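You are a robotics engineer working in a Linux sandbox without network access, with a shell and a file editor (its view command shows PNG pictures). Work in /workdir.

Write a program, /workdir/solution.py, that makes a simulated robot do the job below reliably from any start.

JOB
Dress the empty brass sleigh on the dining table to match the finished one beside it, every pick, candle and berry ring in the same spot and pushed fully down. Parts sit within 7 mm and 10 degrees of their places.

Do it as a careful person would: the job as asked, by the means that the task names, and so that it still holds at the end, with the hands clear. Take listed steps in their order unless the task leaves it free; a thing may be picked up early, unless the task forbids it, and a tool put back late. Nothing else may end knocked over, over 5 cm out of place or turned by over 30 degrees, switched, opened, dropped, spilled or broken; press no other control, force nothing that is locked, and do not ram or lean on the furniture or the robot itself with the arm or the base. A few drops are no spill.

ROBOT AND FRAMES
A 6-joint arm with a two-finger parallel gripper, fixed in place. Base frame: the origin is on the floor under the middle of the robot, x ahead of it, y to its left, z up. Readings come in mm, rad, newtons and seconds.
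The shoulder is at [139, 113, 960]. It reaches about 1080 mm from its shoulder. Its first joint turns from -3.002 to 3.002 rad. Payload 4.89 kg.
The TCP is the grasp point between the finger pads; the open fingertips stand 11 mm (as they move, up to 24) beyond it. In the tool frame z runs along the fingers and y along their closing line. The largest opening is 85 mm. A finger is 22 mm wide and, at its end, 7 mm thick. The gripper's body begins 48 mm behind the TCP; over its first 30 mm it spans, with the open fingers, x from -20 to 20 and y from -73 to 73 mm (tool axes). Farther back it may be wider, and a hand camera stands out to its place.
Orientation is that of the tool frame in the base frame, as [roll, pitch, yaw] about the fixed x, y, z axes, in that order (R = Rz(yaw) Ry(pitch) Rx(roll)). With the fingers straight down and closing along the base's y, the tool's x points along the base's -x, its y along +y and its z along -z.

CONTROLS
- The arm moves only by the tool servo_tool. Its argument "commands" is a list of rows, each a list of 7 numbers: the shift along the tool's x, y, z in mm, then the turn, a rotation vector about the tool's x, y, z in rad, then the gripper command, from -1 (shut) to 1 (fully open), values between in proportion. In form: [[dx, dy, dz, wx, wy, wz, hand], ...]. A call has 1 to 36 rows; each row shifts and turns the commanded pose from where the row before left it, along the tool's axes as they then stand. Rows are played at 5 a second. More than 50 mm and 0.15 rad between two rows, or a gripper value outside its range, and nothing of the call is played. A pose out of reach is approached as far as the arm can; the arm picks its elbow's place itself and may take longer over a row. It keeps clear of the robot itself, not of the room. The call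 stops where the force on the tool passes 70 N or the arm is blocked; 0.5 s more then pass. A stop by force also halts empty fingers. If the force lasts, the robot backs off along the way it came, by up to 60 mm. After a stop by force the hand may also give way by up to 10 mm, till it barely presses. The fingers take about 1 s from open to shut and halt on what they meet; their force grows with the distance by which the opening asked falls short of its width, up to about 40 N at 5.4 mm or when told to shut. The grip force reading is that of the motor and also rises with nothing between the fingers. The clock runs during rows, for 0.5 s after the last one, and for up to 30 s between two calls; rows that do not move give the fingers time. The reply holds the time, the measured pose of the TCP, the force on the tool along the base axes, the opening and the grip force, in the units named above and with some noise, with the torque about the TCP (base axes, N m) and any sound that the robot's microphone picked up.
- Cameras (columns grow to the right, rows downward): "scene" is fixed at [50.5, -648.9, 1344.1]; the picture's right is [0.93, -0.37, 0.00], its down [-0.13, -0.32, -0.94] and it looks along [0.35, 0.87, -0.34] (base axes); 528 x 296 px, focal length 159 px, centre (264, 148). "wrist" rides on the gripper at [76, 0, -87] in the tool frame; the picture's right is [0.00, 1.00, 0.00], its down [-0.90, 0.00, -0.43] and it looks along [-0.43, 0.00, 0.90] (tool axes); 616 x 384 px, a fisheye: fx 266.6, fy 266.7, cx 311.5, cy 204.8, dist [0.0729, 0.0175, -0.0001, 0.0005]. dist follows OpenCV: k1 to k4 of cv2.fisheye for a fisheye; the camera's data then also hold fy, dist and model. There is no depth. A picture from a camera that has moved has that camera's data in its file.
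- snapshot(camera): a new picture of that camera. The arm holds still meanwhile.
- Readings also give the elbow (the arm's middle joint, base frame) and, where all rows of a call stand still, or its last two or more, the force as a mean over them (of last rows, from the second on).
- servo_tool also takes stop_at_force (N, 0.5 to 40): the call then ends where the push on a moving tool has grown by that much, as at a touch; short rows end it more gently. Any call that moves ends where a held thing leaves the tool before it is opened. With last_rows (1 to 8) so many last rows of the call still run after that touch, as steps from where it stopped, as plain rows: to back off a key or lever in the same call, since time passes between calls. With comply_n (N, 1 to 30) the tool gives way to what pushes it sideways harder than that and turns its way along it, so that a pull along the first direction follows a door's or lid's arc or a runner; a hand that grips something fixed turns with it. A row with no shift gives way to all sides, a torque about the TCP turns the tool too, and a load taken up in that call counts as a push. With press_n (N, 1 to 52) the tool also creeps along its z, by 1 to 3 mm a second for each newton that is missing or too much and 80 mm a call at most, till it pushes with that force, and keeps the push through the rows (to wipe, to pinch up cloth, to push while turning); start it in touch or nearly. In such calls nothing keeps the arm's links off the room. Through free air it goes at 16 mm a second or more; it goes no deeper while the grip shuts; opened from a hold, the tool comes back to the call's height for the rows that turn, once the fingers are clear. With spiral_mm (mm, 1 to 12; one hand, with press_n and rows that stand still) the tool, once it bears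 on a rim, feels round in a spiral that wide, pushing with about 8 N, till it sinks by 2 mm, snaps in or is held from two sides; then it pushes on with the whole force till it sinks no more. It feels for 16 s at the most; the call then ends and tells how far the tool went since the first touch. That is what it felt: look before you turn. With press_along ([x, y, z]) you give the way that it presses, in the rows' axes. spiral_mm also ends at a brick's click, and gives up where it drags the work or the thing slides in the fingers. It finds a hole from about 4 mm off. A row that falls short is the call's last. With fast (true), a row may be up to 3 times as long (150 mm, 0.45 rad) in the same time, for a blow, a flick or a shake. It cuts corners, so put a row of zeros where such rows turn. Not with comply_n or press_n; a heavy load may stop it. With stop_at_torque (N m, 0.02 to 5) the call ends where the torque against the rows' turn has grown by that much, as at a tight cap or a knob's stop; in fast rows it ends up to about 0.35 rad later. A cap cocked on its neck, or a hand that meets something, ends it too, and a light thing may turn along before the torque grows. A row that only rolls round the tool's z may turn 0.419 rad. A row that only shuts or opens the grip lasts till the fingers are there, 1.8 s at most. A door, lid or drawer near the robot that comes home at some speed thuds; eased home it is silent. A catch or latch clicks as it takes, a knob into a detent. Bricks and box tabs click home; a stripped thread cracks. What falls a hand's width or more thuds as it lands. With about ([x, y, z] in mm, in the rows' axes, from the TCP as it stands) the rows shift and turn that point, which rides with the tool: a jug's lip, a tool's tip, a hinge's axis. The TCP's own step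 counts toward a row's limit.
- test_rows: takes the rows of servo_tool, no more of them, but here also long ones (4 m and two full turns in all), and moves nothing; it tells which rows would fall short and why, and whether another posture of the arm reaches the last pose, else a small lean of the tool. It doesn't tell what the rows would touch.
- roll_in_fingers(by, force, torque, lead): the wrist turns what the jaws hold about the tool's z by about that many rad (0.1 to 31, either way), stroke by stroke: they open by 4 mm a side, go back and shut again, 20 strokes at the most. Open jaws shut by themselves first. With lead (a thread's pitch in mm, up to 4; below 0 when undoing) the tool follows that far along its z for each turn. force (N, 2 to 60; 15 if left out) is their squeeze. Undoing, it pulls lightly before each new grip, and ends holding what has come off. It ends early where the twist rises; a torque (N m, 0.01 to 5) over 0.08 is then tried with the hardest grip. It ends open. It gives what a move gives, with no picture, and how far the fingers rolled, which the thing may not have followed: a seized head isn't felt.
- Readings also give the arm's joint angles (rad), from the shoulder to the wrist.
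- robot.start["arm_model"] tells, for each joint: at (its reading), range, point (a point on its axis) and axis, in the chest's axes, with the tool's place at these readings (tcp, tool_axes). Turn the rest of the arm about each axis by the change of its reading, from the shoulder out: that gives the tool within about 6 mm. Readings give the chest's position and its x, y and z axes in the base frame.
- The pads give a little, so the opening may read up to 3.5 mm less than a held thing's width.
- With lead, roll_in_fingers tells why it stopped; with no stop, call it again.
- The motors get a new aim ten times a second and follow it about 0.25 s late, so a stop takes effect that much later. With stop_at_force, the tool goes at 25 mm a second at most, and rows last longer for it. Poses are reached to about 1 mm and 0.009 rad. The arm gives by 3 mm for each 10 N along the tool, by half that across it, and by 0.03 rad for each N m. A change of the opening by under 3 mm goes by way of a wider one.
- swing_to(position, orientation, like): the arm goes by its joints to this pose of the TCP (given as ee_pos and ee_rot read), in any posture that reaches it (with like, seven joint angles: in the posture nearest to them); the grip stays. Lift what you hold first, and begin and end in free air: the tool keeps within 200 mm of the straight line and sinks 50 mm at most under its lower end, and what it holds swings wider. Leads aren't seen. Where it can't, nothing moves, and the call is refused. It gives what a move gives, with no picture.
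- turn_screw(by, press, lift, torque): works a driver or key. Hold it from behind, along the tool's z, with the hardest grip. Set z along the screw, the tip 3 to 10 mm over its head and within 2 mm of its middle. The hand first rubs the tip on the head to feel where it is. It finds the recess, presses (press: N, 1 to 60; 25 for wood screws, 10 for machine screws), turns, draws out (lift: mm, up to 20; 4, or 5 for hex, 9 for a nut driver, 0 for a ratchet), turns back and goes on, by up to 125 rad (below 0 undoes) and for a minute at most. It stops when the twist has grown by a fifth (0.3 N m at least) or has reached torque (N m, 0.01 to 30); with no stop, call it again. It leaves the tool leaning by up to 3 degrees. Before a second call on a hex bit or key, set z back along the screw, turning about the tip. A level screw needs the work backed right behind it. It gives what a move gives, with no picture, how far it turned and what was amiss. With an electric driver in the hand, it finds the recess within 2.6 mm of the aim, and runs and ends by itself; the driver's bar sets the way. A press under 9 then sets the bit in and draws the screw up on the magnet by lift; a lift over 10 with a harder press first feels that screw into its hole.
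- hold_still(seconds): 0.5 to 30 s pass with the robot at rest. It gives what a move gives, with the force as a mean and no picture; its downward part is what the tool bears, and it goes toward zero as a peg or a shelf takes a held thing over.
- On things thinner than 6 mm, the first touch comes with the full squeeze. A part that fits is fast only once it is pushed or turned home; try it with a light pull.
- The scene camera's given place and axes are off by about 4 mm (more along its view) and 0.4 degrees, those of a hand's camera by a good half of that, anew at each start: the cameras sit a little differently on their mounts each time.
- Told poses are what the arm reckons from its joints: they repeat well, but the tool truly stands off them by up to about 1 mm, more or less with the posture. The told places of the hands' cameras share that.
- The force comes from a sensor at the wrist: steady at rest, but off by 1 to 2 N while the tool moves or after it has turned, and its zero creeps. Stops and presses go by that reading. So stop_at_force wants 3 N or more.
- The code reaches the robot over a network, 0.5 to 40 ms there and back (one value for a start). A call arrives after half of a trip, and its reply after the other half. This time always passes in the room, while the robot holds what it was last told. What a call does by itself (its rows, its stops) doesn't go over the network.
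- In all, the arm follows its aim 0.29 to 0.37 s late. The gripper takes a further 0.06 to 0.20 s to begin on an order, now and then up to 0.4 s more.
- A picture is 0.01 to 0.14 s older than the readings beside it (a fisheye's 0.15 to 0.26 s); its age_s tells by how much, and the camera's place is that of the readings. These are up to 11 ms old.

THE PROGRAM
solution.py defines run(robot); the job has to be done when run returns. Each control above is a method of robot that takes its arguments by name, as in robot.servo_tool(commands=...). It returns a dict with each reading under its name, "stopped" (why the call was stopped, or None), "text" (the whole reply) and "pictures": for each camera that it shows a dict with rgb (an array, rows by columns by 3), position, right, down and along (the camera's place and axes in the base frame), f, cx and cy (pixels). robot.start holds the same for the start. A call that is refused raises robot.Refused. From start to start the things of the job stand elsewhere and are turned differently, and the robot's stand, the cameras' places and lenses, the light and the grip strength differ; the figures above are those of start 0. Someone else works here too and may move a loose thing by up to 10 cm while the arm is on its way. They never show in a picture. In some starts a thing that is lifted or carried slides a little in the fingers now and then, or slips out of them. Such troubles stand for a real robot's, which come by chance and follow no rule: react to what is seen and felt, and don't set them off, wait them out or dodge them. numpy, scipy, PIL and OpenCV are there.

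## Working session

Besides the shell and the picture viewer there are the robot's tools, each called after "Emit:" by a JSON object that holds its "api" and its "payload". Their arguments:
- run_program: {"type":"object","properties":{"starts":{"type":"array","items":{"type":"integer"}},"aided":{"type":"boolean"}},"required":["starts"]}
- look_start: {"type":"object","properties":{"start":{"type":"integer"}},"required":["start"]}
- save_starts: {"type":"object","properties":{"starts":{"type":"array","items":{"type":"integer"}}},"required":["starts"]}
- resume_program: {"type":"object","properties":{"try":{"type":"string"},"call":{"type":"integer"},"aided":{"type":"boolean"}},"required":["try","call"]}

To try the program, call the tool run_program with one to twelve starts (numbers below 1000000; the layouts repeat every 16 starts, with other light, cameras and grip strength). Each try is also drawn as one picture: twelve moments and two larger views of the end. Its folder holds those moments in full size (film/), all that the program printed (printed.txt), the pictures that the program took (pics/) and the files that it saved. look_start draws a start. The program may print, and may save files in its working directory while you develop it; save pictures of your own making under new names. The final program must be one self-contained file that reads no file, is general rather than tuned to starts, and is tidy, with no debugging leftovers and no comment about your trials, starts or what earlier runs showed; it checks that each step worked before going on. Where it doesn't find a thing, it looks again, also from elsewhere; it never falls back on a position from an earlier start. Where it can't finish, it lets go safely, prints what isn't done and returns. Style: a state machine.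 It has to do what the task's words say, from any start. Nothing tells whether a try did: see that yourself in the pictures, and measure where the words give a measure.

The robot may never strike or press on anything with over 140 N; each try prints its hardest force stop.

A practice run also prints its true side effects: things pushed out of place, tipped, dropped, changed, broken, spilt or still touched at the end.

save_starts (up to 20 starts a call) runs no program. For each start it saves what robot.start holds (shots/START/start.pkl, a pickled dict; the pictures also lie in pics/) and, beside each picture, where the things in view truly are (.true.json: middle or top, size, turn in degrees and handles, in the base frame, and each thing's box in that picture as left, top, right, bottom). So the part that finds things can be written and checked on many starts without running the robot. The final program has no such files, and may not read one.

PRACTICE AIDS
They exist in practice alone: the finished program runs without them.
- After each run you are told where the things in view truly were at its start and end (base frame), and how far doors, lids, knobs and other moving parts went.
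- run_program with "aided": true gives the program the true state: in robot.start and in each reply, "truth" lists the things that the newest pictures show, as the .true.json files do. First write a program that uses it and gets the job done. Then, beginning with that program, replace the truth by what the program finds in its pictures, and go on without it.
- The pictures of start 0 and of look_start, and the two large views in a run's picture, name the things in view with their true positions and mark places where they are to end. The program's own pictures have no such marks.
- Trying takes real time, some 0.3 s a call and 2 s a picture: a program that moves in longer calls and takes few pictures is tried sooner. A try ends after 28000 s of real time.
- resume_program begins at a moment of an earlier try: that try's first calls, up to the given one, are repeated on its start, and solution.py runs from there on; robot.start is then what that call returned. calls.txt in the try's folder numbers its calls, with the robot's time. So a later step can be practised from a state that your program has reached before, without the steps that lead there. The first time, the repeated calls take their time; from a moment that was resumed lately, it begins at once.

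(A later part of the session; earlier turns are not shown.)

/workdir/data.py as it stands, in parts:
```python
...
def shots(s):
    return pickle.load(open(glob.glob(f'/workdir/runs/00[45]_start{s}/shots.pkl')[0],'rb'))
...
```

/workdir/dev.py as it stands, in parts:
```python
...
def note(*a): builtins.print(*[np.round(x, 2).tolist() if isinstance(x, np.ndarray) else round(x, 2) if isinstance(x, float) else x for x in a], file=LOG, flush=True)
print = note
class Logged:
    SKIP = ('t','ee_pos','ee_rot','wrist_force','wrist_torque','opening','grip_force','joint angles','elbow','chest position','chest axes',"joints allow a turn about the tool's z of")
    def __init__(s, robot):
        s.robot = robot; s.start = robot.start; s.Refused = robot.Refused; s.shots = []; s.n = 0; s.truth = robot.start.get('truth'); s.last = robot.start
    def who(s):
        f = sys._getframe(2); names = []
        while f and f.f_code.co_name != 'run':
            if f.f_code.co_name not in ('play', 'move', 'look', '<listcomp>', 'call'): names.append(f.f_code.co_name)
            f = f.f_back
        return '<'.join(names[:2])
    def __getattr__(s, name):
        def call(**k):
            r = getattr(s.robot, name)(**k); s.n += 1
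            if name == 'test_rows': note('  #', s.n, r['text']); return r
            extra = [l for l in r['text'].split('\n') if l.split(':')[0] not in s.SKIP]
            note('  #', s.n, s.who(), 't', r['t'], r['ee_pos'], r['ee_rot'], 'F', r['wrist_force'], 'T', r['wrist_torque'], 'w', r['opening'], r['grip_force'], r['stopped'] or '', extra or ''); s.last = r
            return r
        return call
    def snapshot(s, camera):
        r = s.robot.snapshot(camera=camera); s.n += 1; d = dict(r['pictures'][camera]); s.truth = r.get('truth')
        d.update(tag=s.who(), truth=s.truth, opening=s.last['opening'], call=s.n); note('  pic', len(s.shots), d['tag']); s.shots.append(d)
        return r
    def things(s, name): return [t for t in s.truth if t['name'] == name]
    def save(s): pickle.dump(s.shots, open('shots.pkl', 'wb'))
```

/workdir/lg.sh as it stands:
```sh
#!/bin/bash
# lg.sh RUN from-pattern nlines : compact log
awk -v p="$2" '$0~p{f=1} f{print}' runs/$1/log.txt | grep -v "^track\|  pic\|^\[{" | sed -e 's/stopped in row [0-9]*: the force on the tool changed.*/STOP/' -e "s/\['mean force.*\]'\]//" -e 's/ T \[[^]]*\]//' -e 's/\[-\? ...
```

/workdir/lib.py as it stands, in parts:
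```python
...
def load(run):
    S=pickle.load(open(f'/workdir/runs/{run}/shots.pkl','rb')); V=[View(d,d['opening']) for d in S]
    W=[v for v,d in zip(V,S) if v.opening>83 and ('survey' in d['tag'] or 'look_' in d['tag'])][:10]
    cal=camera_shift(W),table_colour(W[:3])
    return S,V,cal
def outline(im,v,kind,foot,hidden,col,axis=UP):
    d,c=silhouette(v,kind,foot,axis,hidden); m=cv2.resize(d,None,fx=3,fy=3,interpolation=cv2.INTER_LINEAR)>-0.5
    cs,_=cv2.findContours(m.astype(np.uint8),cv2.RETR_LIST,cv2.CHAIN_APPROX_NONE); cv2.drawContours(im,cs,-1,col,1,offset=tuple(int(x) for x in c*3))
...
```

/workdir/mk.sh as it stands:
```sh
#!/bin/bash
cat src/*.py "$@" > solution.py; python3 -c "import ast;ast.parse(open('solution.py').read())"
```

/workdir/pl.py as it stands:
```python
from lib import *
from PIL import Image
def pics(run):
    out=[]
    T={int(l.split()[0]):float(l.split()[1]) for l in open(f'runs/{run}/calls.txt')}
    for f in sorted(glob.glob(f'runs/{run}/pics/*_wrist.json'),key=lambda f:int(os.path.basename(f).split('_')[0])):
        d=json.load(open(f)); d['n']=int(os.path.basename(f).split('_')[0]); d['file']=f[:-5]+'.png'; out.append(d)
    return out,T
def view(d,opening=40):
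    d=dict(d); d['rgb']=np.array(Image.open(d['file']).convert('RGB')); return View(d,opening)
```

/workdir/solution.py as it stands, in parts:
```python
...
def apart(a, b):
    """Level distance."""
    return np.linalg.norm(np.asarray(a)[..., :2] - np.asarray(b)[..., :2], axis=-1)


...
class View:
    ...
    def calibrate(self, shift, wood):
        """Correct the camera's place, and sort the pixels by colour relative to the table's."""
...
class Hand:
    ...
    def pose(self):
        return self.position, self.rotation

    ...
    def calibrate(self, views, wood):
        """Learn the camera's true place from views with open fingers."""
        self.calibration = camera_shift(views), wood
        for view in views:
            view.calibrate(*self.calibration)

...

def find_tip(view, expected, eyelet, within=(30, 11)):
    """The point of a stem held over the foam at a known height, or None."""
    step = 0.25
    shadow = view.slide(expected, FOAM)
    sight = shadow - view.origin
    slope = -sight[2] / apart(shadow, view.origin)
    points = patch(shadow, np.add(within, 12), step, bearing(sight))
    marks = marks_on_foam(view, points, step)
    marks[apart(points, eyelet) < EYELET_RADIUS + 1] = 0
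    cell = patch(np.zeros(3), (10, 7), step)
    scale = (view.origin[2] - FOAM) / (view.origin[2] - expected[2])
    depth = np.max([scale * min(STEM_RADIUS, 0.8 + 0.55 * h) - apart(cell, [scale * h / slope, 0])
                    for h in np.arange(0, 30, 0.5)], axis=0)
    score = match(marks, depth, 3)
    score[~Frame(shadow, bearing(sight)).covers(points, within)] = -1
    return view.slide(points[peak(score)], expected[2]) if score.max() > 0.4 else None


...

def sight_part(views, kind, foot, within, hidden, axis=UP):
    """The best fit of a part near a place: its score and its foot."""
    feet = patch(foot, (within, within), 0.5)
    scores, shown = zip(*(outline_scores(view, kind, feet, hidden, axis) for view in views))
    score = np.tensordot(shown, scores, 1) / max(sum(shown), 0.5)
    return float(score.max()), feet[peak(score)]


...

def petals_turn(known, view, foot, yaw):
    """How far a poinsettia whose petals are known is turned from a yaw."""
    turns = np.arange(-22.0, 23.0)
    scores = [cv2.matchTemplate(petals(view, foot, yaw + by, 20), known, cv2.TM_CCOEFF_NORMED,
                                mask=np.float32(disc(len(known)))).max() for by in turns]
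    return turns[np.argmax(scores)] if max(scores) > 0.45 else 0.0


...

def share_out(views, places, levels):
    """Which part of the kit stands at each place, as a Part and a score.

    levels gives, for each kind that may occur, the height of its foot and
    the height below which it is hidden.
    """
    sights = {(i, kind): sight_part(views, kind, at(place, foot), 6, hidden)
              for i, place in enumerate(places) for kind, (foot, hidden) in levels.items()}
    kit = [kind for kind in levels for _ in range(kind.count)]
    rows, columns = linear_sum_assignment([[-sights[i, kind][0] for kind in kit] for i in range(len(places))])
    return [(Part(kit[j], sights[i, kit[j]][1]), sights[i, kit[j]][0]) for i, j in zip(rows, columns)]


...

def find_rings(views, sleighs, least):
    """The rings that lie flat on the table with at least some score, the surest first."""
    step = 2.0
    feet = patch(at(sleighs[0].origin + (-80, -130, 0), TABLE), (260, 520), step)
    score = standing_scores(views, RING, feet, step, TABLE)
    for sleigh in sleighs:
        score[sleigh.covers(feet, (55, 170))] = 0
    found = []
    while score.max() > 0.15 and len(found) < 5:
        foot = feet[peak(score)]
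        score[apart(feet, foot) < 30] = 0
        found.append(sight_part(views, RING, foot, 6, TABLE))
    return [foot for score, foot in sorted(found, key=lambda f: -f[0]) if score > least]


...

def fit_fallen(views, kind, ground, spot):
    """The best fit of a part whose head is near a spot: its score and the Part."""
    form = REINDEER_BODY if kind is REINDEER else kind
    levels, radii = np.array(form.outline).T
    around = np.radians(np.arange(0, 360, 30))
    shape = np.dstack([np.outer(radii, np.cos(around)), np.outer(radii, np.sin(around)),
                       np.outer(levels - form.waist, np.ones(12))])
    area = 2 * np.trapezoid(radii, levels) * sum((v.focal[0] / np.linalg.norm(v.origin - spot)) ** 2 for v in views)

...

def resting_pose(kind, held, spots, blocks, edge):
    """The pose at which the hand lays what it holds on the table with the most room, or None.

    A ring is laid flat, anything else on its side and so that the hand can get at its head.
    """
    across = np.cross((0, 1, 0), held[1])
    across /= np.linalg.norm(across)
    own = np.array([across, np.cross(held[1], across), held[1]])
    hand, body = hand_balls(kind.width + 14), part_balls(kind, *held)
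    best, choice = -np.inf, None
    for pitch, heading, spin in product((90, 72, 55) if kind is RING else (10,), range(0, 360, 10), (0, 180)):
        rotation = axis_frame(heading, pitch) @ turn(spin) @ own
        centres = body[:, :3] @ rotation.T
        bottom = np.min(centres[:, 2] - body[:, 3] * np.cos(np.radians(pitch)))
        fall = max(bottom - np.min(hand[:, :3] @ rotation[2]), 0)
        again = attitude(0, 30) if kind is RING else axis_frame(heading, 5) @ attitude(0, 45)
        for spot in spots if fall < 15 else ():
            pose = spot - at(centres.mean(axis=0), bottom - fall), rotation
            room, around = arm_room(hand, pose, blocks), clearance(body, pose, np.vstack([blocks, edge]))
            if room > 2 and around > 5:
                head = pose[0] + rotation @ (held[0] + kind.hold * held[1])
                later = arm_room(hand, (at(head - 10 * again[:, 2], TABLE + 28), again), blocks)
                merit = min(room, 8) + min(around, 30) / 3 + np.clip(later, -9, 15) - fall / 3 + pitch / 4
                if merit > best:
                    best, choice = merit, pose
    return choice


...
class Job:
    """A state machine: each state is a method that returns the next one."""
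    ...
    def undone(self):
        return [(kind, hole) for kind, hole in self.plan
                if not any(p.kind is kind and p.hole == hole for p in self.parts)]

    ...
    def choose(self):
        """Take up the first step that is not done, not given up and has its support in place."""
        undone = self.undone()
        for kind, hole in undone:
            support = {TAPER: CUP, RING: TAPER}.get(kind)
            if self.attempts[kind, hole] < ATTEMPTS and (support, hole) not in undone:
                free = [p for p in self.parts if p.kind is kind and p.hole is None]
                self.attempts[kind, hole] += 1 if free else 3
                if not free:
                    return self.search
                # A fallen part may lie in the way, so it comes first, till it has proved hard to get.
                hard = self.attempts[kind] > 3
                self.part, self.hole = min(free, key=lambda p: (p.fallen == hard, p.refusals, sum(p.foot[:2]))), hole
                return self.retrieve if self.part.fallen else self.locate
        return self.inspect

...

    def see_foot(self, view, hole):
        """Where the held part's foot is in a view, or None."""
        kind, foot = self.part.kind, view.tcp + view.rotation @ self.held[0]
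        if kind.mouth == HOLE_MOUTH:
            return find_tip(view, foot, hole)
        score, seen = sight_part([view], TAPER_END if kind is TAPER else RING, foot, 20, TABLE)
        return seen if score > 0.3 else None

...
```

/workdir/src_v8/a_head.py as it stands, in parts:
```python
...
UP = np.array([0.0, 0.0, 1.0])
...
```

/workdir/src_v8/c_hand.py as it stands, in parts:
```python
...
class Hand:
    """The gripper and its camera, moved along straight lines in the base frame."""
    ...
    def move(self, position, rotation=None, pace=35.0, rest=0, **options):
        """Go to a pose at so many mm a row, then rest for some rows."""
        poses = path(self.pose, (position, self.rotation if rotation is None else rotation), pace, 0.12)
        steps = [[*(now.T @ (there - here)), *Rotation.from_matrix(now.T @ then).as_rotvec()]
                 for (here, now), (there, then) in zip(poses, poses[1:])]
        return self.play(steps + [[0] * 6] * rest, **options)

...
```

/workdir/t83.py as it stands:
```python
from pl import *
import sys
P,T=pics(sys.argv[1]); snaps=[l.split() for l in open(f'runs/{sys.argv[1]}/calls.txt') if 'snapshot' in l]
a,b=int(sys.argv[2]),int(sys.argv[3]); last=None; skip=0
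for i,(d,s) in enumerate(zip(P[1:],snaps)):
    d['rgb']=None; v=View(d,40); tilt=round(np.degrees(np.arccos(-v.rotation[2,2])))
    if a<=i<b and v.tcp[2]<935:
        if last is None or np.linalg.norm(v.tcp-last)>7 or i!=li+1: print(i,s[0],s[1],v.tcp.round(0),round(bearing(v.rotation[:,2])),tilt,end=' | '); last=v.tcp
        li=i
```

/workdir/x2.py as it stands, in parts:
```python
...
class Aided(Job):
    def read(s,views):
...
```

View /workdir/v/a.png

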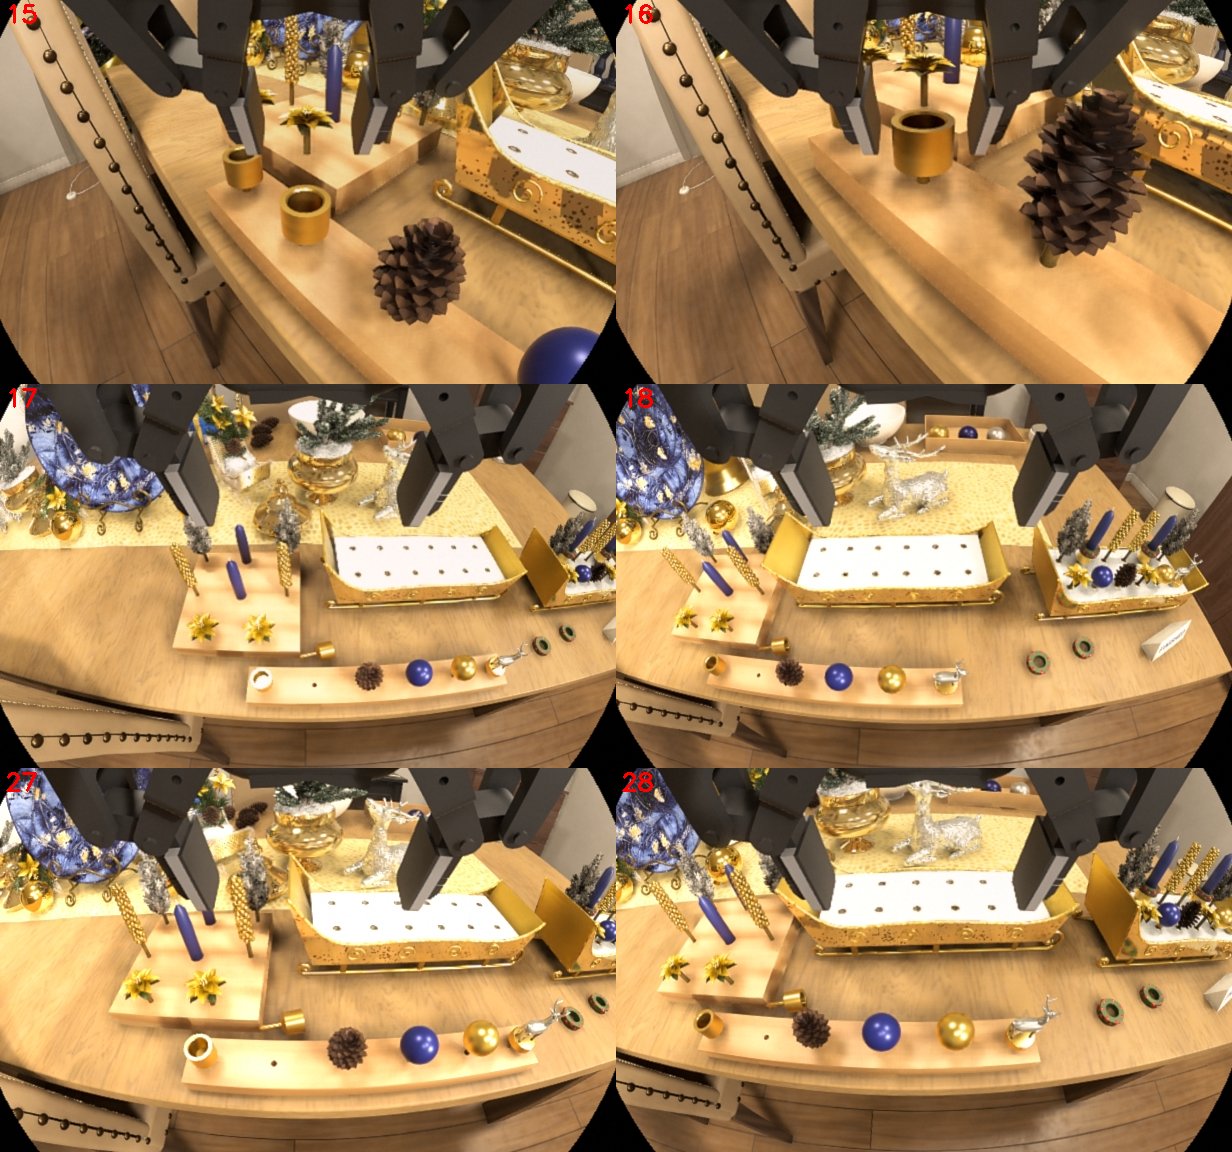

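```bash
cd /workdir; cat x5.py x6.py x7.py; tail -5 lib.py; python3 t83.py 030_start207 45 700
```

```text
_take=Job.take
def take(s,check=False):
    ok=_take(s,check)
    if ok and check:
        h=s.hand; pos,rot=h.position,h.rotation; k=s.part.kind
        dz=0 if k is RING else RNG.choice([-5.5,5.5]); a=RNG.choice([-10,-5,0,5,10]); note('INJECT',k.name,dz,a)
        h.grip(k.width+8); h.move(pos+rot[:,2]*dz+(2*UP if k is RING and a else 0),rot@Rotation.from_euler('y',a,degrees=True).as_matrix(),pace=3,rest=1,stop_at_force=4); h.grip(0)
    return ok
RNG=np.random.default_rng()
Dev.take=take
def run(robot):
    r=Logged(robot); h=Hand(r)
    h.move(np.array([520,-250,1200.]))
    for yaw,tilt,roll in ((-110,0,0),(-110,0,90),(-110,0,180),(-110,70,0)):
        R=attitude(yaw+0*roll,tilt)@turn(-roll)
        h.move(np.array([170,-440,1150. if tilt==0 else 1230]),R,rest=2); r.snapshot(camera='scene'); r.shots[-1]['pose']=h.pose
    r.save()
# let go of some parts somewhere on their way
RNG=np.random.default_rng()
def _setup(s):
    s.todo=list(RNG.choice(['berry spike','fir','reindeer','cone','blue ball','gold ball','poinsettia','berry ring','taper','candle cup'],NDROP,replace=False)); note('TODO',s.todo)
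NDROP=3
_carry=Dev.carry
def _drop(s):
    h=s.hand; k=s.part.kind
    if k.name not in s.todo or (k.count==2 and sum(q is k for q,_ in s.undone())==2 and RNG.random()<.5): return _carry(s)
    s.todo.remove(k.name)
    rotation = attitude(s.place_yaw, s.tilt)
    end = s.sleigh.place(HOLES[s.hole], s.hover_height() + 14) - rotation @ s.held[0], rotation
    balls=np.vstack([hand_balls(h.opening), part_balls(k,*s.held)])
    poses=[h.pose]+route(balls,h.pose,end,s.obstacles(s.part))
    fine=[p for a,b in zip(poses,poses[1:]) for p in path(a,b,30,.12)[1:]]
    n=RNG.integers(0,len(fine)-1); rows=[]; now=h.pose
    for i,p in enumerate(fine[:n+1]):
        rows.append([*(now[1].T@(p[0]-now[0])),*Rotation.from_matrix(now[1].T@p[1]).as_rotvec(),-1 if i<n else (k.width+8)/42.5-1]); now=p
    h.reply=h.robot.servo_tool(commands=[[float(x) for x in r] for r in rows]); h.grip(k.width+8)
    note('INJECT',k.name,h.position,n,len(fine)); h.move(h.position+20*UP)
    return s.dropped
Dev.setup=_setup; Dev.carry=_drop
    j=replay(run); S=pickle.load(open(f'/workdir/runs/{run}/shots.pkl','rb')); mk=lambda d:View(d,d['opening']).calibrate(*j.hand.calibration)
    n=open(f'runs/{run}/log.txt').read().count('STATE survey'); j.before=[mk(d) for d in S[15*n-15:15*n]]; I=[i for i,d in enumerate(S) if 'search' in d['tag']]
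    for n in range(0,len(I),15):
        T={(t['name'],*t['centre']):t for i in I[n:n+15] for t in S[i]['truth'] or []}
        yield j,[mk(S[i]) for i in I[n:n+15]],list(T.values())
54 157 257.1 [784.  55. 909.] 16 30 | 55 160 261.3 [784.  55. 851.] 16 30 | 59 179 296.6 [ 692. -562.  832.] -29 30 | 60 182 300.3 [ 690. -560.  786.] -29 30 | 63 196 324.1 [ 855. -321.  900.] 1 30 | 65 204 335.8 [782. -21. 901.] 26 30 | 70 226 369.4 [782. 128. 901.] 34 30 | 75 248 404.7 [861. -20. 881.] 55 30 | 80 270 443.6 [859. 130. 881.] 23 30 | 84 289 475.1 [ 642. -328.  896.] 0 30 | 85 292 479.3 [ 644. -330.  837.] 0 30 | 86 298 486.7 [ 804. -371.  919.] 2 30 | 87 300 488.7 [ 807. -371.  905.] 2 30 | 88 306 497.6 [ 807. -371.  897.] 2 30 | 89 311 506.4 [ 642. -129.  878.] 8 30 | 90 314 510.4 [ 638. -128.  828.] 8 30 | 91 320 518.0 [ 796. -227.  909.] 1 30 | 92 322 520.0 [ 797. -226.  895.] 1 30 | 93 328 529.0 [ 797. -227.  887.] 1 30 | 94 333 536.6 [ 643. -195.  871.] -3 30 | 95 336 540.3 [ 639. -195.  825.] -3 30 | 96 342 548.4 [ 798. -184.  906.] 51 30 | 97 344 550.3 [ 797. -183.  893.] 51 30 | 98 350 559.4 [ 798. -181.  884.] 51 30 | 99 355 567.9 [ 642. -263.  870.] 8 30 | 100 358 571.4 [ 639. -262.  826.] 8 30 | 101 364 581.0 [ 802. -319.  906.] -53 30 | 102 366 582.8 [ 801. -318.  892.] -53 30 | 103 372 591.6 [ 801. -320.  885.] -53 30 | 104 377 601.6 [708.  12. 879.] 49 30 | 105 380 605.3 [705.  10. 834.] 49 30 | 106 386 615.6 [ 801. -279.  914.] 50 30 | 107 388 617.4 [ 800. -277.  901.] 50 30 | 108 394 626.0 [ 800. -278.  894.] 50 30 | 109 399 635.0 [707.  91. 878.] 28 30 | 110 402 638.7 [704.  92. 834.] 28 30 | 111 408 648.7 [ 796. -133.  915.] 29 30 | 112 410 650.5 [ 795. -132.  902.] 29 30 | 113 416 659.2 [ 796. -132.  894.] 29 30 | 
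```

```bash
cd /workdir; cat > x3.py <<'E'
def _wrap(name, fmt):
    f = globals()[name]
    def g(*a, **k):
        r = f(*a, **k); who = sys._getframe(1).f_code.co_name
        m = fmt(who, a, r)
        if m: note(name, who, *m)
        return r
    globals()[name] = g
_wrap('sight_part', lambda w, a, r: w in ('locate', 'verify', 'shows', 'take', 'see_foot') and (a[1].name, r[0], r[1], 'off', apart(r[1], a[2])))
_wrap('find_tip', lambda w, a, r: ('exp', a[1], 'hole', a[2], 'seen', r))
_wrap('fit_fallen', lambda w, a, r: (a[1].name, float(r[0]), 'head', r[1].head, 'axis', r[1].axis))
_wrap('grasps', lambda w, a, r: (len(r), [(g.tilt, g.final) for g in r[:6]], *((r[0].pose[0], r[0].pose[1][:, 2], r[0].pose[1][:, 1], r[0].contact) if r else ())))
_wrap('resting_pose', lambda w, a, r: (None,) if r is None else (r[0], r[1][:, 2], 'axis', r[1] @ a[1][1]))
_wrap('find_rings', lambda w, a, r: (np.array(r),))
_wrap('petals_turn', lambda w, a, r: (float(r),))
_wrap('share_out', lambda w, a, r: ([(p.kind.name, round(s, 2)) for p, s in r],))
import io, inspect as _inspect
class _P(pickle.Pickler):
    def persistent_id(s, o):
        if isinstance(o, Kind) or (isinstance(o, type) and o.__name__ in ('Part', 'Frame', 'View', 'Grasp')): return next(k for k, v in globals().items() if v is o)
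class _U(pickle.Unpickler):
    def persistent_load(s, k): return globals()[k]
def freeze(o): b = io.BytesIO(); _P(b).dump(o); return b.getvalue()
def thaw(b): return _U(io.BytesIO(b)).load()
STATES = []
class Dev(Job):
    COMMON = 'survey choose locate twist grasp carry align insert release verify inspect'.split()
def _state(name):
    def g(s, *a, **k):
        r = s.hand.robot
        if sys._getframe(1).f_code.co_name == 'run':
            d = {k: v for k, v in s.__dict__.items() if k not in ('hand', 'before')}
            STATES.append((r.n, name, freeze((d, s.hand.command, s.hand.calibration, {k: v for k, v in s.hand.reply.items() if k not in ('pictures', 'truth')}))))
        if name != 'choose': note('STATE', name, s.part and s.part.kind.name, s.hole, 'tries', s.tries, *(('tilt', s.tilt, 'lean', s.lean, 'held', s.held[0]) if s.held and name in ('insert', 'carry', 'release') else ()), '@', r.n)
        if name not in Dev.COMMON and s.events[-1:] != [e := name[:4] + (':' + s.part.kind.name[-5:] if s.part and name != 'search' else '')]: s.events.append(e)
        if name == 'insert' and s.tries: s.misses += 1
        if name == 'retrieve' and r.truth:
            T = {t['name'] + str(np.round(t['centre'], -1)): t for d in r.shots[-15:] for t in d['truth'] if np.linalg.norm(t['centre'] - s.part.head) < 60 and t.get('tilt', 0) > 5}
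            note('TRUE', [(t['name'], t['centre'], t['tilt']) for t in T.values()], 'fit', s.part.foot + s.part.axis * s.part.kind.outline[-1][0] / 2, np.degrees(np.arccos(s.part.axis[2])))
        if r.n > s.limit: raise KeyboardInterrupt
        return getattr(Job, name)(s, *a, **k)
    setattr(Dev, name, g)
_names = list(Job.__dict__); _HELP = 'add_rings read_pattern take_stock see_foot make_room feel_foot set_down'.split()
for _n in _names[_names.index('survey'):]:
    if callable(Job.__dict__[_n]) and _n not in _HELP: _state(_n)
RESUME = None; LIMIT = 1100
def run(robot):
    r = Logged(robot); j = Dev(r); j.events = []; j.misses = 0
    if RESUME:
        before, saved = pickle.load(open(f'/workdir/runs/{RESUME}/states.pkl', 'rb'))
        n, name, blob = [x for x in saved if abs(thaw(x[2])[3]['t'] - robot.start['t']) < 0.6][0]
        d, j.hand.command, j.hand.calibration, j.hand.reply = thaw(blob); j.__dict__.update(d); r.n = n; r.last = j.hand.reply
        j.before = [v.calibrate(*j.hand.calibration) for v in thaw(before)]; j.events = []; j.misses = 0
        j.survey = lambda: getattr(j, name); note('RESUMED', n, name)
    j.limit = r.n + LIMIT; j.setup() if hasattr(j, 'setup') else 0
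    try: j.run(); builtins.print('done', [(k.name, h) for k, h in j.undone()], ' '.join(j.events), 'misses', j.misses, 't', r.last['t'])
    except (Exception, KeyboardInterrupt) as e:
        import traceback; note(traceback.format_exc()); builtins.print('FAILED', repr(e), j.part and j.part.kind.name, len(j.undone()), ' '.join(j.events))
    r.save()
    for v in j.before: v.colours = None
    pickle.dump((freeze(j.before), STATES), open('states.pkl', 'wb'))
E
echo "LIMIT=430" > xl.py; ./mk.sh dev.py x3.py xl.py; python3 -c "
import solution; print([n for n in solution.Dev.__dict__])"; rm -f log.txt
```

```text
['__module__', '__firstlineno__', 'COMMON', '__static_attributes__', '__doc__', 'survey', 'choose', 'search', 'locate', 'retrieve', 'lay_down', 'twist', 'grasp', 'carry', 'follow', 'align', 'straighten', 'insert', 'probe', 'release', 'verify', 'adjust', 'dropped', 'inspect']
```

Emit:
{"api": "run_program", "payload": {"starts": [204,207], "aided": true}}

```text
start 204: the program ran to its end; ended at 635 s after 416 calls; force stops 0; side effects: none; picture: runs/031_start204/film.png
truly, at the start (base frame, mm): brass sleigh middle [838.0, -239.0, 822.0], turned -85.0 degrees; poinsettia pick middle [692.0, 130.0, 797.0], turned -89.0 degrees; poinsettia pick middle [694.0, 50.0, 797.0], turned -89.0 degrees; berry spike middle [767.0, 165.0, 835.0], turned -89.0 degrees; berry spike middle [770.0, 16.0, 835.0], turned -89.0 degrees; snowy fir pick middle [842.0, 167.0, 842.0], turned -89.0 degrees; short taper middle [768.0, 91.0, 819.0], turned -89.0 degrees; short taper middle [843.0, 93.0, 819.0], turned -89.0 degrees; snowy fir pick middle [846.0, 17.0, 842.0], turned -89.0 degrees; candle cup middle [720.0, -83.0, 790.0], turned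 -90.0 degrees; candle cup middle [720.0, -150.0, 790.0], turned -90.0 degrees; cone pick middle [720.0, -217.0, 804.0], turned -90.0 degrees; ball pick middle [720.0, -284.0, 800.0], turned -90.0 degrees; ball pick middle [720.0, -351.0, 800.0], turned -90.0 degrees; reindeer pick middle [720.0, -419.0, 813.0], turned -90.0 degrees; berry ring middle [756.0, -496.0, 765.0], turned -100.0 degrees
truly, at the end (base frame, mm): brass sleigh middle [838.0, -238.0, 822.0], turned -85.0 degrees; poinsettia pick middle [798.0, -118.0, 830.0], turned -84.0 degrees; poinsettia pick middle [812.0, -262.0, 830.0], turned -84.0 degrees; berry spike middle [865.0, -208.0, 868.0], turned -125.0 degrees; berry spike middle [869.0, -255.0, 868.0], turned -112.0 degrees; snowy fir pick middle [857.0, -113.0, 874.0], turned -69.0 degrees; short taper middle [872.0, -304.0, 881.0], turned -107.0 degrees; short taper middle [859.0, -161.0, 881.0], turned -97.0 degrees; snowy fir pick middle [877.0, -352.0, 874.0], turned -157.0 degrees; candle cup middle [859.0, -161.0, 822.0], turned -96.0 degrees; candle cup middle [872.0, -305.0, 822.0], turned -84.0 degrees; cone pick middle [808.0, -214.0, 837.0], turned -84.0 degrees; ball pick middle [803.0, -166.0, 832.0], turned -22.0 degrees; ball pick middle [816.0, -309.0, 832.0], turned -135.0 degrees; reindeer pick middle [821.0, -359.0, 846.0], turned -85.0 degrees; berry ring middle [858.0, -161.0, 852.0], turned -113.0 degrees
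done []  misses 1 t 635.1

start 207: the program ran to its end; ended at 628 s after 413 calls; force stops 0; side effects: none; picture: runs/031_start207/film.png
truly, at the start (base frame, mm): brass sleigh middle [830.0, -253.0, 822.0], turned -88.0 degrees; poinsettia pick middle [707.0, 94.0, 797.0], turned -89.0 degrees; poinsettia pick middle [708.0, 14.0, 797.0], turned -89.0 degrees; berry spike middle [782.0, 129.0, 835.0], turned -89.0 degrees; berry spike middle [783.0, -21.0, 835.0], turned -89.0 degrees; snowy fir pick middle [857.0, 129.0, 842.0], turned -89.0 degrees; short taper middle [782.0, 55.0, 819.0], turned -89.0 degrees; snowy fir pick middle [859.0, -20.0, 842.0], turned -89.0 degrees; candle cup middle [641.0, 6.0, 790.0], turned -90.0 degrees; candle cup middle [641.0, -61.0, 790.0], turned -90.0 degrees; cone pick middle [641.0, -128.0, 804.0], turned -90.0 degrees; ball pick middle [641.0, -195.0, 800.0], turned -90.0 degrees; ball pick middle [642.0, -262.0, 800.0], turned -90.0 degrees; reindeer pick middle [642.0, -331.0, 813.0], turned -90.0 degrees; berry ring middle [674.0, -475.0, 765.0], turned -78.0 degrees; berry ring middle [691.0, -560.0, 765.0], turned 47.0 degrees
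truly, at the end (base frame, mm): brass sleigh middle [830.0, -253.0, 822.0], turned -88.0 degrees; poinsettia pick middle [798.0, -131.0, 830.0], turned -89.0 degrees; poinsettia pick middle [802.0, -274.0, 830.0], turned -88.0 degrees; berry spike middle [856.0, -225.0, 868.0], turned -127.0 degrees; berry spike middle [860.0, -272.0, 868.0], turned -114.0 degrees; snowy fir pick middle [856.0, -127.0, 874.0], turned -71.0 degrees; short taper middle [857.0, -319.0, 881.0], turned -109.0 degrees; short taper middle [855.0, -177.0, 881.0], turned -100.0 degrees; snowy fir pick middle [860.0, -371.0, 875.0], turned 180.0 degrees; candle cup middle [855.0, -177.0, 822.0], turned -114.0 degrees; candle cup middle [859.0, -321.0, 823.0], turned -137.0 degrees; cone pick middle [801.0, -226.0, 836.0], turned -97.0 degrees; ball pick middle [800.0, -179.0, 832.0], turned -38.0 degrees; ball pick middle [804.0, -323.0, 832.0], turned -151.0 degrees; reindeer pick middle [805.0, -372.0, 845.0], turned -89.0 degrees; berry ring middle [854.0, -178.0, 852.0], turned -41.0 degrees
done [] prob:ndeer misses 1 t 628.3
```

```bash
cd /workdir; grep -n "STATE.*cone" runs/031_start204/log.txt; grep -n "STATE" runs/031_start207/log.txt | head -5; sed -n 290,320p runs/030_start204/calls.txt | tr '\n' ';'
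python3 - <<'E'
import re
s=open('/workdir/x3.py').read()
s=s.replace("[x for x in saved if abs(thaw(x[2])[3]['t'] - robot.start['t']) < 0.6][0]","[x for x in saved if (x[0] == AT[0] and x[1] == AT[1] if AT else abs(thaw(x[2])[3]['t'] - robot.start['t']) < 0.6)][0]")
s=s.replace("r.last = j.hand.reply\n","r.last = j.hand.reply = robot.start if 'ee_pos' in robot.start else j.hand.reply; name = AT[2] if AT and AT[2:] else name\n")
s=s.replace("RESUME = None;","RESUME = AT = None;")
open('/workdir/x3.py','w').write(s)
s=open('/workdir/dev.py').read()
s=s.replace("note('  pic', len(s.shots), d['tag'])","note('  pic', len(s.shots), d['tag'], *[(t['name'], np.round(t['centre'],1).tolist(), t.get('tilt'), t['yaw']) for t in s.truth or [] if WATCH and any(w in t['name'] for w in WATCH)])").replace("class Logged:","WATCH = ()\nclass Logged:")
open('/workdir/dev.py','w').write(s)
E
```

```text
427:STATE locate cone 3 tries 0 @ 291
434:STATE grasp cone 3 tries 0 @ 296
441:STATE carry cone 3 tries 0 tilt 30 lean [-0.5, 0.0, 0.0] held [26.31, -0.07, 56.25] @ 301
446:STATE align cone 3 tries 0 @ 305
450:STATE insert cone 3 tries 0 tilt 30 lean [-0.5, 0.0, 0.0] held [26.5, -2.35, 56.14] @ 307
453:STATE release cone 3 tries 0 tilt 30 lean [-0.5, 0.0, 0.0] held [26.5, -2.35, 56.14] @ 309
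458:STATE verify cone 3 tries 0 @ 313
1:STATE survey None None tries 0 @ 0
40:STATE locate candle cup 7 tries 0 @ 33
48:STATE grasp candle cup 7 tries 0 @ 39
55:STATE carry candle cup 7 tries 0 tilt 30 lean [-0.5, 0.0, 0.0] held [26.76, 0.07, 46.21] @ 44
60:STATE align candle cup 7 tries 0 @ 48
290 457.9 s snapshot;291 458.8 s servo_tool;292 461.6 s servo_tool;293 461.7 s snapshot;294 463.6 s servo_tool;295 465.2 s servo_tool;296 466.3 s servo_tool;297 467.5 s servo_tool;298 468.8 s servo_tool;299 468.8 s snapshot;300 470.8 s servo_tool;301 470.9 s snapshot;302 473.5 s servo_tool;303 474.9 s servo_tool;304 474.9 s snapshot;305 477.6 s servo_tool;306 479.9 s servo_tool;307 479.9 s snapshot;308 481.2 s servo_tool;309 482.8 s servo_tool;310 484.1 s servo_tool;311 484.9 s servo_tool;312 486.0 s servo_tool;313 487.4 s servo_tool;314 488.8 s servo_tool;315 490.3 s servo_tool;316 490.3 s snapshot;317 491.8 s servo_tool;318 493.2 s servo_tool;319 493.2 s snapshot;320 494.8 s servo_tool;
```

```bash
cd /workdir; cat > xl.py <<'E'
RESUME='031_start204'; AT=(305,'align'); LIMIT=45; WATCH=('cone','sleigh')
E
./mk.sh dev.py x3.py xl.py
```

```text
(no output)
```

Emit:
{"api": "resume_program", "payload": {"try": "030_start204", "call": 298, "aided": true}}

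```text
start 204: the program ran to its end; ended at 469 s after 0 calls; force stops 0; side effects: sl navy on the floor; sl gold on the floor; sl cone is still touched; picture: runs/032_start204/film.png
truly, at the start (base frame, mm): brass sleigh middle [838.0, -239.0, 822.0], turned -85.0 degrees; poinsettia pick middle [692.0, 130.0, 797.0], turned -89.0 degrees; poinsettia pick middle [694.0, 50.0, 797.0], turned -89.0 degrees; berry spike middle [767.0, 165.0, 835.0], turned -89.0 degrees; berry spike middle [770.0, 16.0, 835.0], turned -89.0 degrees; snowy fir pick middle [842.0, 167.0, 842.0], turned -89.0 degrees; short taper middle [768.0, 91.0, 819.0], turned -89.0 degrees; short taper middle [843.0, 93.0, 819.0], turned -89.0 degrees; snowy fir pick middle [846.0, 17.0, 842.0], turned -89.0 degrees; candle cup middle [720.0, -83.0, 790.0], turned -90.0 degrees; candle cup middle [720.0, -150.0, 790.0], turned -90.0 degrees; cone pick middle [720.0, -217.0, 804.0], turned -90.0 degrees; ball pick middle [720.0, -284.0, 800.0], turned -90.0 degrees; ball pick middle [720.0, -351.0, 800.0], turned -90.0 degrees; reindeer pick middle [720.0, -419.0, 813.0], turned -90.0 degrees; berry ring middle [756.0, -496.0, 765.0], turned -100.0 degrees
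truly, at the end (base frame, mm): brass sleigh middle [848.0, -238.0, 822.0], turned -86.0 degrees; poinsettia pick middle [692.0, 130.0, 797.0], turned -89.0 degrees; poinsettia pick middle [694.0, 50.0, 797.0], turned -89.0 degrees; berry spike middle [875.0, -208.0, 868.0], turned -127.0 degrees; berry spike middle [879.0, -259.0, 868.0], turned -112.0 degrees; snowy fir pick middle [868.0, -116.0, 874.0], turned -70.0 degrees; short taper middle [881.0, -305.0, 881.0], turned -108.0 degrees; short taper middle [870.0, -161.0, 881.0], turned -98.0 degrees; snowy fir pick middle [886.0, -355.0, 875.0], turned -158.0 degrees; candle cup middle [871.0, -162.0, 822.0], turned -98.0 degrees; candle cup middle [881.0, -305.0, 822.0], turned -84.0 degrees; cone pick middle [797.0, -214.0, 889.0], turned -76.0 degrees; reindeer pick middle [830.0, -359.0, 846.0], turned -105.0 degrees; berry ring middle [870.0, -161.0, 852.0], turned -113.0 degrees; berry ring middle [881.0, -304.0, 852.0], turned -172.0 degrees; pick rail middle [743.0, -239.0, 772.0], turned -94.0 degrees
FAILED AttributeError("Can't get local object 'run.<locals>.<lambda>'") cone 5
```

```bash
cd /workdir; ./lg.sh 031_start204 "STATE locate candle cup" 42 170; ./lg.sh 031_start204 "STATE locate cone" 30 170;
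```

```text
STATE locate candle cup 7 tries 0 @ 33
  # 34 grip<locate t 44.5 [740.4, -638.2, 995.8] [0.279, -3.141] F [-0.4, -0.2, -0.1] w 42.8 0.1  
  # 35 travel<locate t 46.2 [740.6, -638.1, 900.0] [0.281, -3.141] F [-0.7, -0.4, 0.4] w 42.8 0.1  
  # 36 travel<locate t 49.8 [720.2, -147.1, 899.0] [0.518, 3.126] F [-1.4, -0.6, 0.4] w 42.8 0.1  
  # 37 travel<locate t 52.2 [720.1, -148.3, 864.6] [0.525, 3.123] F [0.4, 0.0, 0.2] w 42.8 0.1  
  # 38 grip<locate t 53.5 [720.1, -148.3, 864.7] [0.525, 3.123] F [0.1, 0.7, 0.5] w 42.8 0.0  
sight_part locate candle cup 0.55 [720.0, -148.3, 765.3] off 0.5
STATE grasp candle cup 7 tries 0 @ 39
  # 40 take<grasp t 54.4 [720.1, -148.2, 864.7] [0.525, 3.123] F [-0.2, 0.7, 0.6] w 42.8 0.0  
  # 41 take<grasp t 57.2 [719.8, -148.3, 819.1] [0.525, 3.123] F [-0.1, -0.1, -0.2] w 42.8 0.0  
sight_part take candle cup 0.44 [715.5, -148.3, 765.3] off 4.5
  # 43 grip<close t 59.2 [719.8, -148.6, 819.5] [0.525, 3.13] F [0.2, -0.8, 0.5] w 26.7 39.7  
  # 44 grasp<g t 60.8 [719.6, -148.3, 850.4] [0.525, 3.13] F [0.0, 0.4, -0.9] w 26.7 40.3  
STATE carry candle cup 7 tries 0 tilt 30 lean [-0.5, 0.0, 0.0] held [27.17, 0.03, 46.9] @ 44
  # 45 travel<carry t 61.9 [719.8, -148.2, 898.7] [0.525, 3.13] F [0.5, 0.2, -0.9] w 26.7 39.8  
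  # 46 travel<carry t 63.9 [871.2, -304.0, 897.9] [0.526, -3.059] F [0.2, 0.0, -1.1] w 26.7 39.9  
  # 47 travel<carry t 65.1 [871.5, -302.2, 899.5] [0.527, -3.051] F [0.3, 0.1, -1.2] w 26.7 39.8  
STATE align candle cup 7 tries 0 @ 48
  # 49 align<g t 67.2 [872.8, -304.1, 886.2] [0.527, -3.051] F [-0.1, 0.3, 0.0] w 26.7 39.8  
find_tip see_foot exp [873.36, -302.83, 832.69] hole [872.68, -303.36, 823.0] seen [873.85, -303.23, 832.69]
STATE insert candle cup 7 tries 0 tilt 30 lean [-0.5, 0.0, 0.0] held [26.77, -0.42, 47.13] @ 50
  # 51 set_down<insert t 68.8 [871.7, -303.7, 877.7] [0.527, -3.051] F [-0.1, 0.1, -0.4] w 26.7 39.8  
  # 52 set_down<insert t 71.2 [871.8, -303.7, 851.3] [0.527, -3.051] F [0.7, -0.9, 0.8] w 26.7 39.7 STOP
STATE release candle cup 7 tries 0 tilt 30 lean [-0.5, 0.0, 0.0] held [26.77, -0.42, 47.13] @ 52
  # 53 release<g t 72.7 [871.7, -303.8, 851.3] [0.529, -3.051] F [-0.5, 0.0, 5.4] w 26.7 39.7  
  # 54 grip<let_go t 74.6 [871.8, -303.8, 851.3] [0.527, -3.051] F [-0.3, -0.1, -0.4] w 33.5 0.1  
  # 55 let_go<release t 76.2 [871.9, -304.0, 878.4] [0.527, -3.051] F [-0.2, -0.7, -0.8] w 33.5 0.0  
STATE verify candle cup 7 tries 0 @ 55
sight_part verify candle cup 0.84 [873.61, -303.15, 798.0] off 1.0
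STATE locate candle cup 10 tries 0 @ 56
  # 57 travel<locate t 77.5 [871.7, -304.0, 901.8] [0.527, -3.051] F [0.0, -0.3, -0.4] w 33.5 0.0  
  # 58 travel<locate t 79.7 [720.1, -80.7, 900.3] [0.531, -2.974] F [-0.3, -0.2, -0.8] w 33.5 0.2  
  # 59 travel<locate t 82.4 [719.5, -80.7, 864.5] [0.518, -2.967] F [0.2, 0.3, 0.0] w 33.5 0.0  
  # 60 grip<locate t 84.0 [719.5, -80.7, 864.6] [0.518, -2.967] F [0.0, 0.0, 0.1] w 43.7 0.1  
sight_part locate candle cup 0.81 [721.0, -80.5, 765.3] off 1.12
STATE grasp candle cup 10 tries 0 @ 61
  # 62 take<grasp t 84.9 [720.7, -80.9, 864.4] [0.518, -2.967] F [0.0, 0.1, 0.0] w 43.7 0.1  
  # 63 take<grasp t 87.8 [720.9, -80.9, 819.9] [0.518, -2.967] F [-0.1, -0.1, 0.2] w 43.7 0.2  
sight_part take candle cup 0.68 [721.0, -80.5, 765.3] off 0.0
  # 65 grip<close t 89.6 [720.9, -80.9, 819.9] [0.518, -2.967] F [0.2, -0.1, 0.6] w 26.4 39.9  
  # 66 grasp<g t 91.3 [721.1, -80.7, 851.7] [0.518, -2.967] F [0.1, 0.0, -0.6] w 26.4 39.9  
STATE carry candle cup 10 tries 0 tilt 30 lean [-0.5, 0.0, 0.0] held [27.03, -0.08, 47.44] @ 66
STATE locate cone 3 tries 0 @ 291
  # 292 travel<locate t 450.6 [821.3, -357.6, 931.2] [0.524, -3.053] F [0.1, 0.2, -0.4] w 41.2 0.0  
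  # 293 travel<locate t 452.4 [719.4, -214.9, 932.8] [0.531, -3.138] F [-0.1, -0.2, 0.2] w 41.2 0.2  
  # 294 travel<locate t 455.9 [719.5, -214.8, 877.0] [0.516, 3.135] F [-0.1, 0.5, 0.3] w 41.2 0.0  
  # 295 grip<locate t 457.3 [719.5, -214.8, 877.0] [0.516, 3.135] F [-0.4, 0.3, 0.2] w 51.1 0.1  
sight_part locate cone 0.72 [720.5, -214.6, 765.3] off 1.0
STATE grasp cone 3 tries 0 @ 296
  # 297 take<grasp t 458.2 [715.1, -214.7, 877.1] [0.517, 3.136] F [-0.1, 0.0, -0.3] w 51.1 0.0  
  # 298 take<grasp t 461.1 [716.1, -214.6, 826.8] [0.517, 3.135] F [0.1, -0.1, 0.3] w 51.1 0.1  
sight_part take cone 0.6 [723.0, -215.1, 765.3] off 2.55
  # 300 grip<close t 463.0 [716.0, -214.7, 827.2] [0.517, 3.135] F [0.1, -0.5, 1.4] w 35.3 39.6  
  # 301 grasp<g t 464.6 [716.1, -214.5, 859.4] [0.517, 3.135] F [0.0, -0.1, 0.3] w 35.3 39.3  
STATE carry cone 3 tries 0 tilt 30 lean [-0.5, 0.0, 0.0] held [26.31, -0.07, 56.25] @ 301
  # 302 travel<carry t 465.7 [716.0, -214.5, 905.3] [0.515, 3.134] F [0.0, 0.0, 0.1] w 35.3 39.8  
  # 303 travel<carry t 466.9 [803.3, -213.1, 906.4] [0.527, -3.059] F [-0.1, 0.2, -0.2] w 35.3 39.7  
  # 304 travel<carry t 468.2 [803.1, -213.3, 907.6] [0.52, -3.048] F [-0.5, 0.1, -0.2] w 35.3 39.5  
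STATE align cone 3 tries 0 @ 305
  # 306 align<g t 470.2 [801.9, -213.1, 894.2] [0.52, -3.048] F [-0.1, -0.1, 0.2] w 35.3 39.5  
find_tip see_foot exp [807.39, -212.09, 832.83] hole [807.72, -213.07, 823.0] seen [807.39, -214.37, 832.83]
STATE insert cone 3 tries 0 tilt 30 lean [-0.5, 0.0, 0.0] held [26.5, -2.35, 56.14] @ 307
  # 308 set_down<insert t 471.8 [802.8, -211.3, 885.1] [0.52, -3.048] F [0.5, 0.3, -0.2] w 35.3 39.8  
  # 309 set_down<insert t 473.9 [802.8, -212.1, 863.2] [0.524, -3.047] F [0.2, -1.4, -3.0] w 35.3 39.8 STOP
STATE release cone 3 tries 0 tilt 30 lean [-0.5, 0.0, 0.0] held [26.5, -2.35, 56.14] @ 309
  # 310 release<g t 475.3 [803.2, -212.3, 860.5] [0.525, -3.049] F [1.0, -2.5, 3.5] w 35.3 39.7  
  # 311 release<g t 476.8 [802.7, -212.4, 859.1] [0.527, -3.049] F [0.5, -2.1, 7.8] w 35.3 40.2  
  # 312 grip<let_go t 478.6 [802.7, -212.5, 859.3] [0.527, -3.049] F [0.5, -0.1, 0.1] w 41.2 0.2  
  # 313 let_go<release t 480.3 [802.8, -211.1, 884.5] [0.527, -3.051] F [0.6, -0.1, -0.3] w 41.2 0.0  
STATE verify cone 3 tries 0 @ 313
sight_part verify cone 0.71 [805.82, -211.87, 798.0] off 2.24
STATE locate blue ball 4 tries 0 @ 314
```

View /workdir/runs/032_start204/film.png

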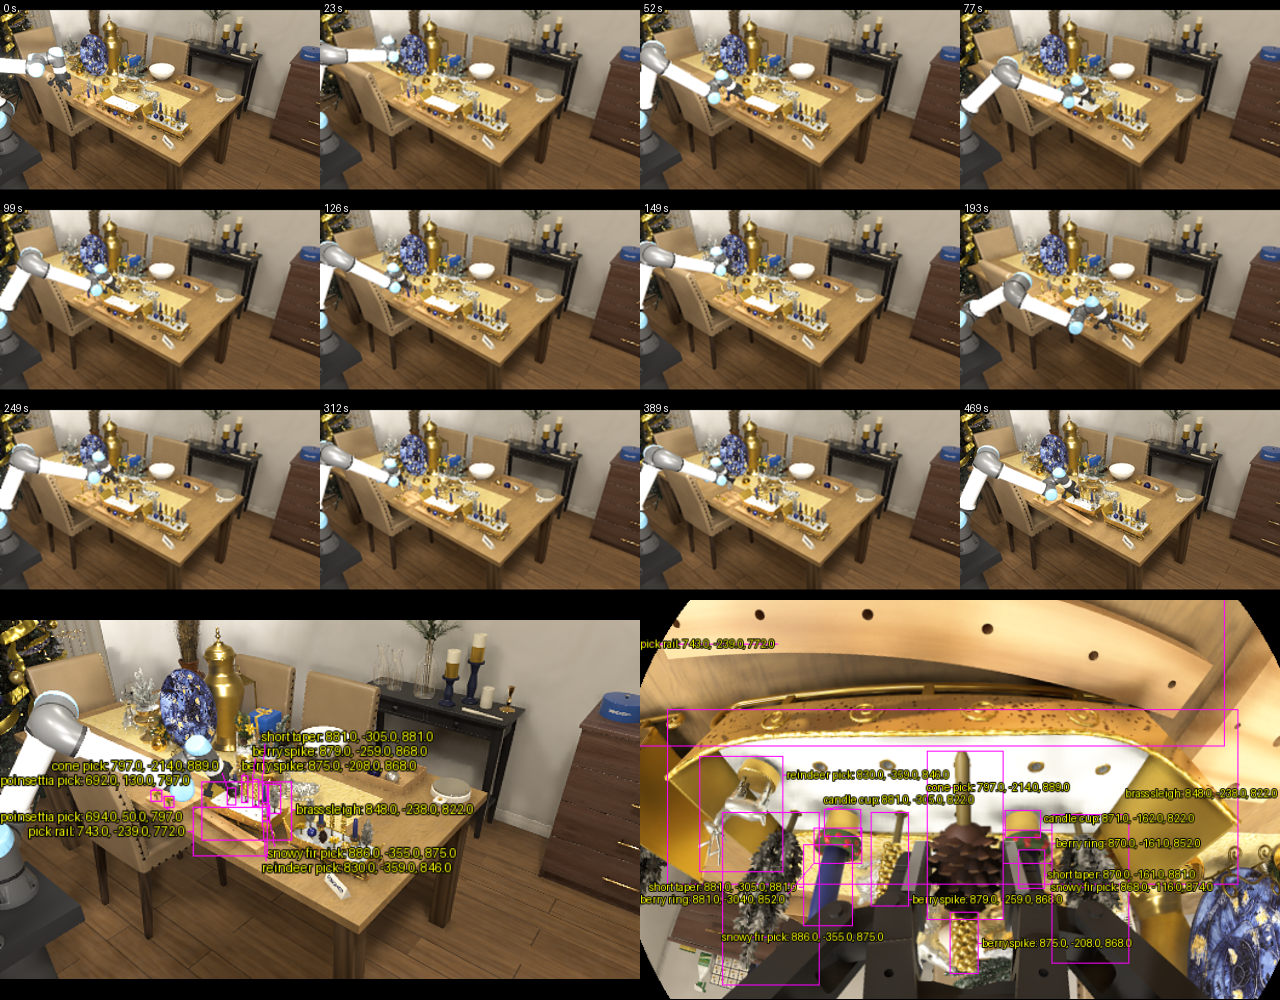

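```bash
cd /workdir; sed -i "s/d = {k: v for k, v in s.__dict__.items() if k not in ('hand', 'before')}/d = {k: v for k, v in s.__dict__.items() if k not in ('hand', 'before', 'survey')}/" x3.py; cat > x9.py <<'E'
def run(robot):
    r=Logged(robot); h=Hand(r); h.command=-1.0
    def st():
        r.snapshot('wrist'); return [(t['name'][:4],np.round(t['centre'],1).tolist(),t.get('tilt'),t['yaw']) for t in r.truth if t['name'][:4] in ('cone','ball','pick') and t['centre'][1]>-300]
    def say(): builtins.print(h.position,h.opening,h.reply['stopped'],h.reply['wrist_force'],h.reply['wrist_torque'],st())
    say()
    for i in range(4):
        h.move(h.position+8*UP,pace=8,rest=3); say()
    r.save()
E
./mk.sh dev.py x3.py x9.py
```

```text
(no output)
```

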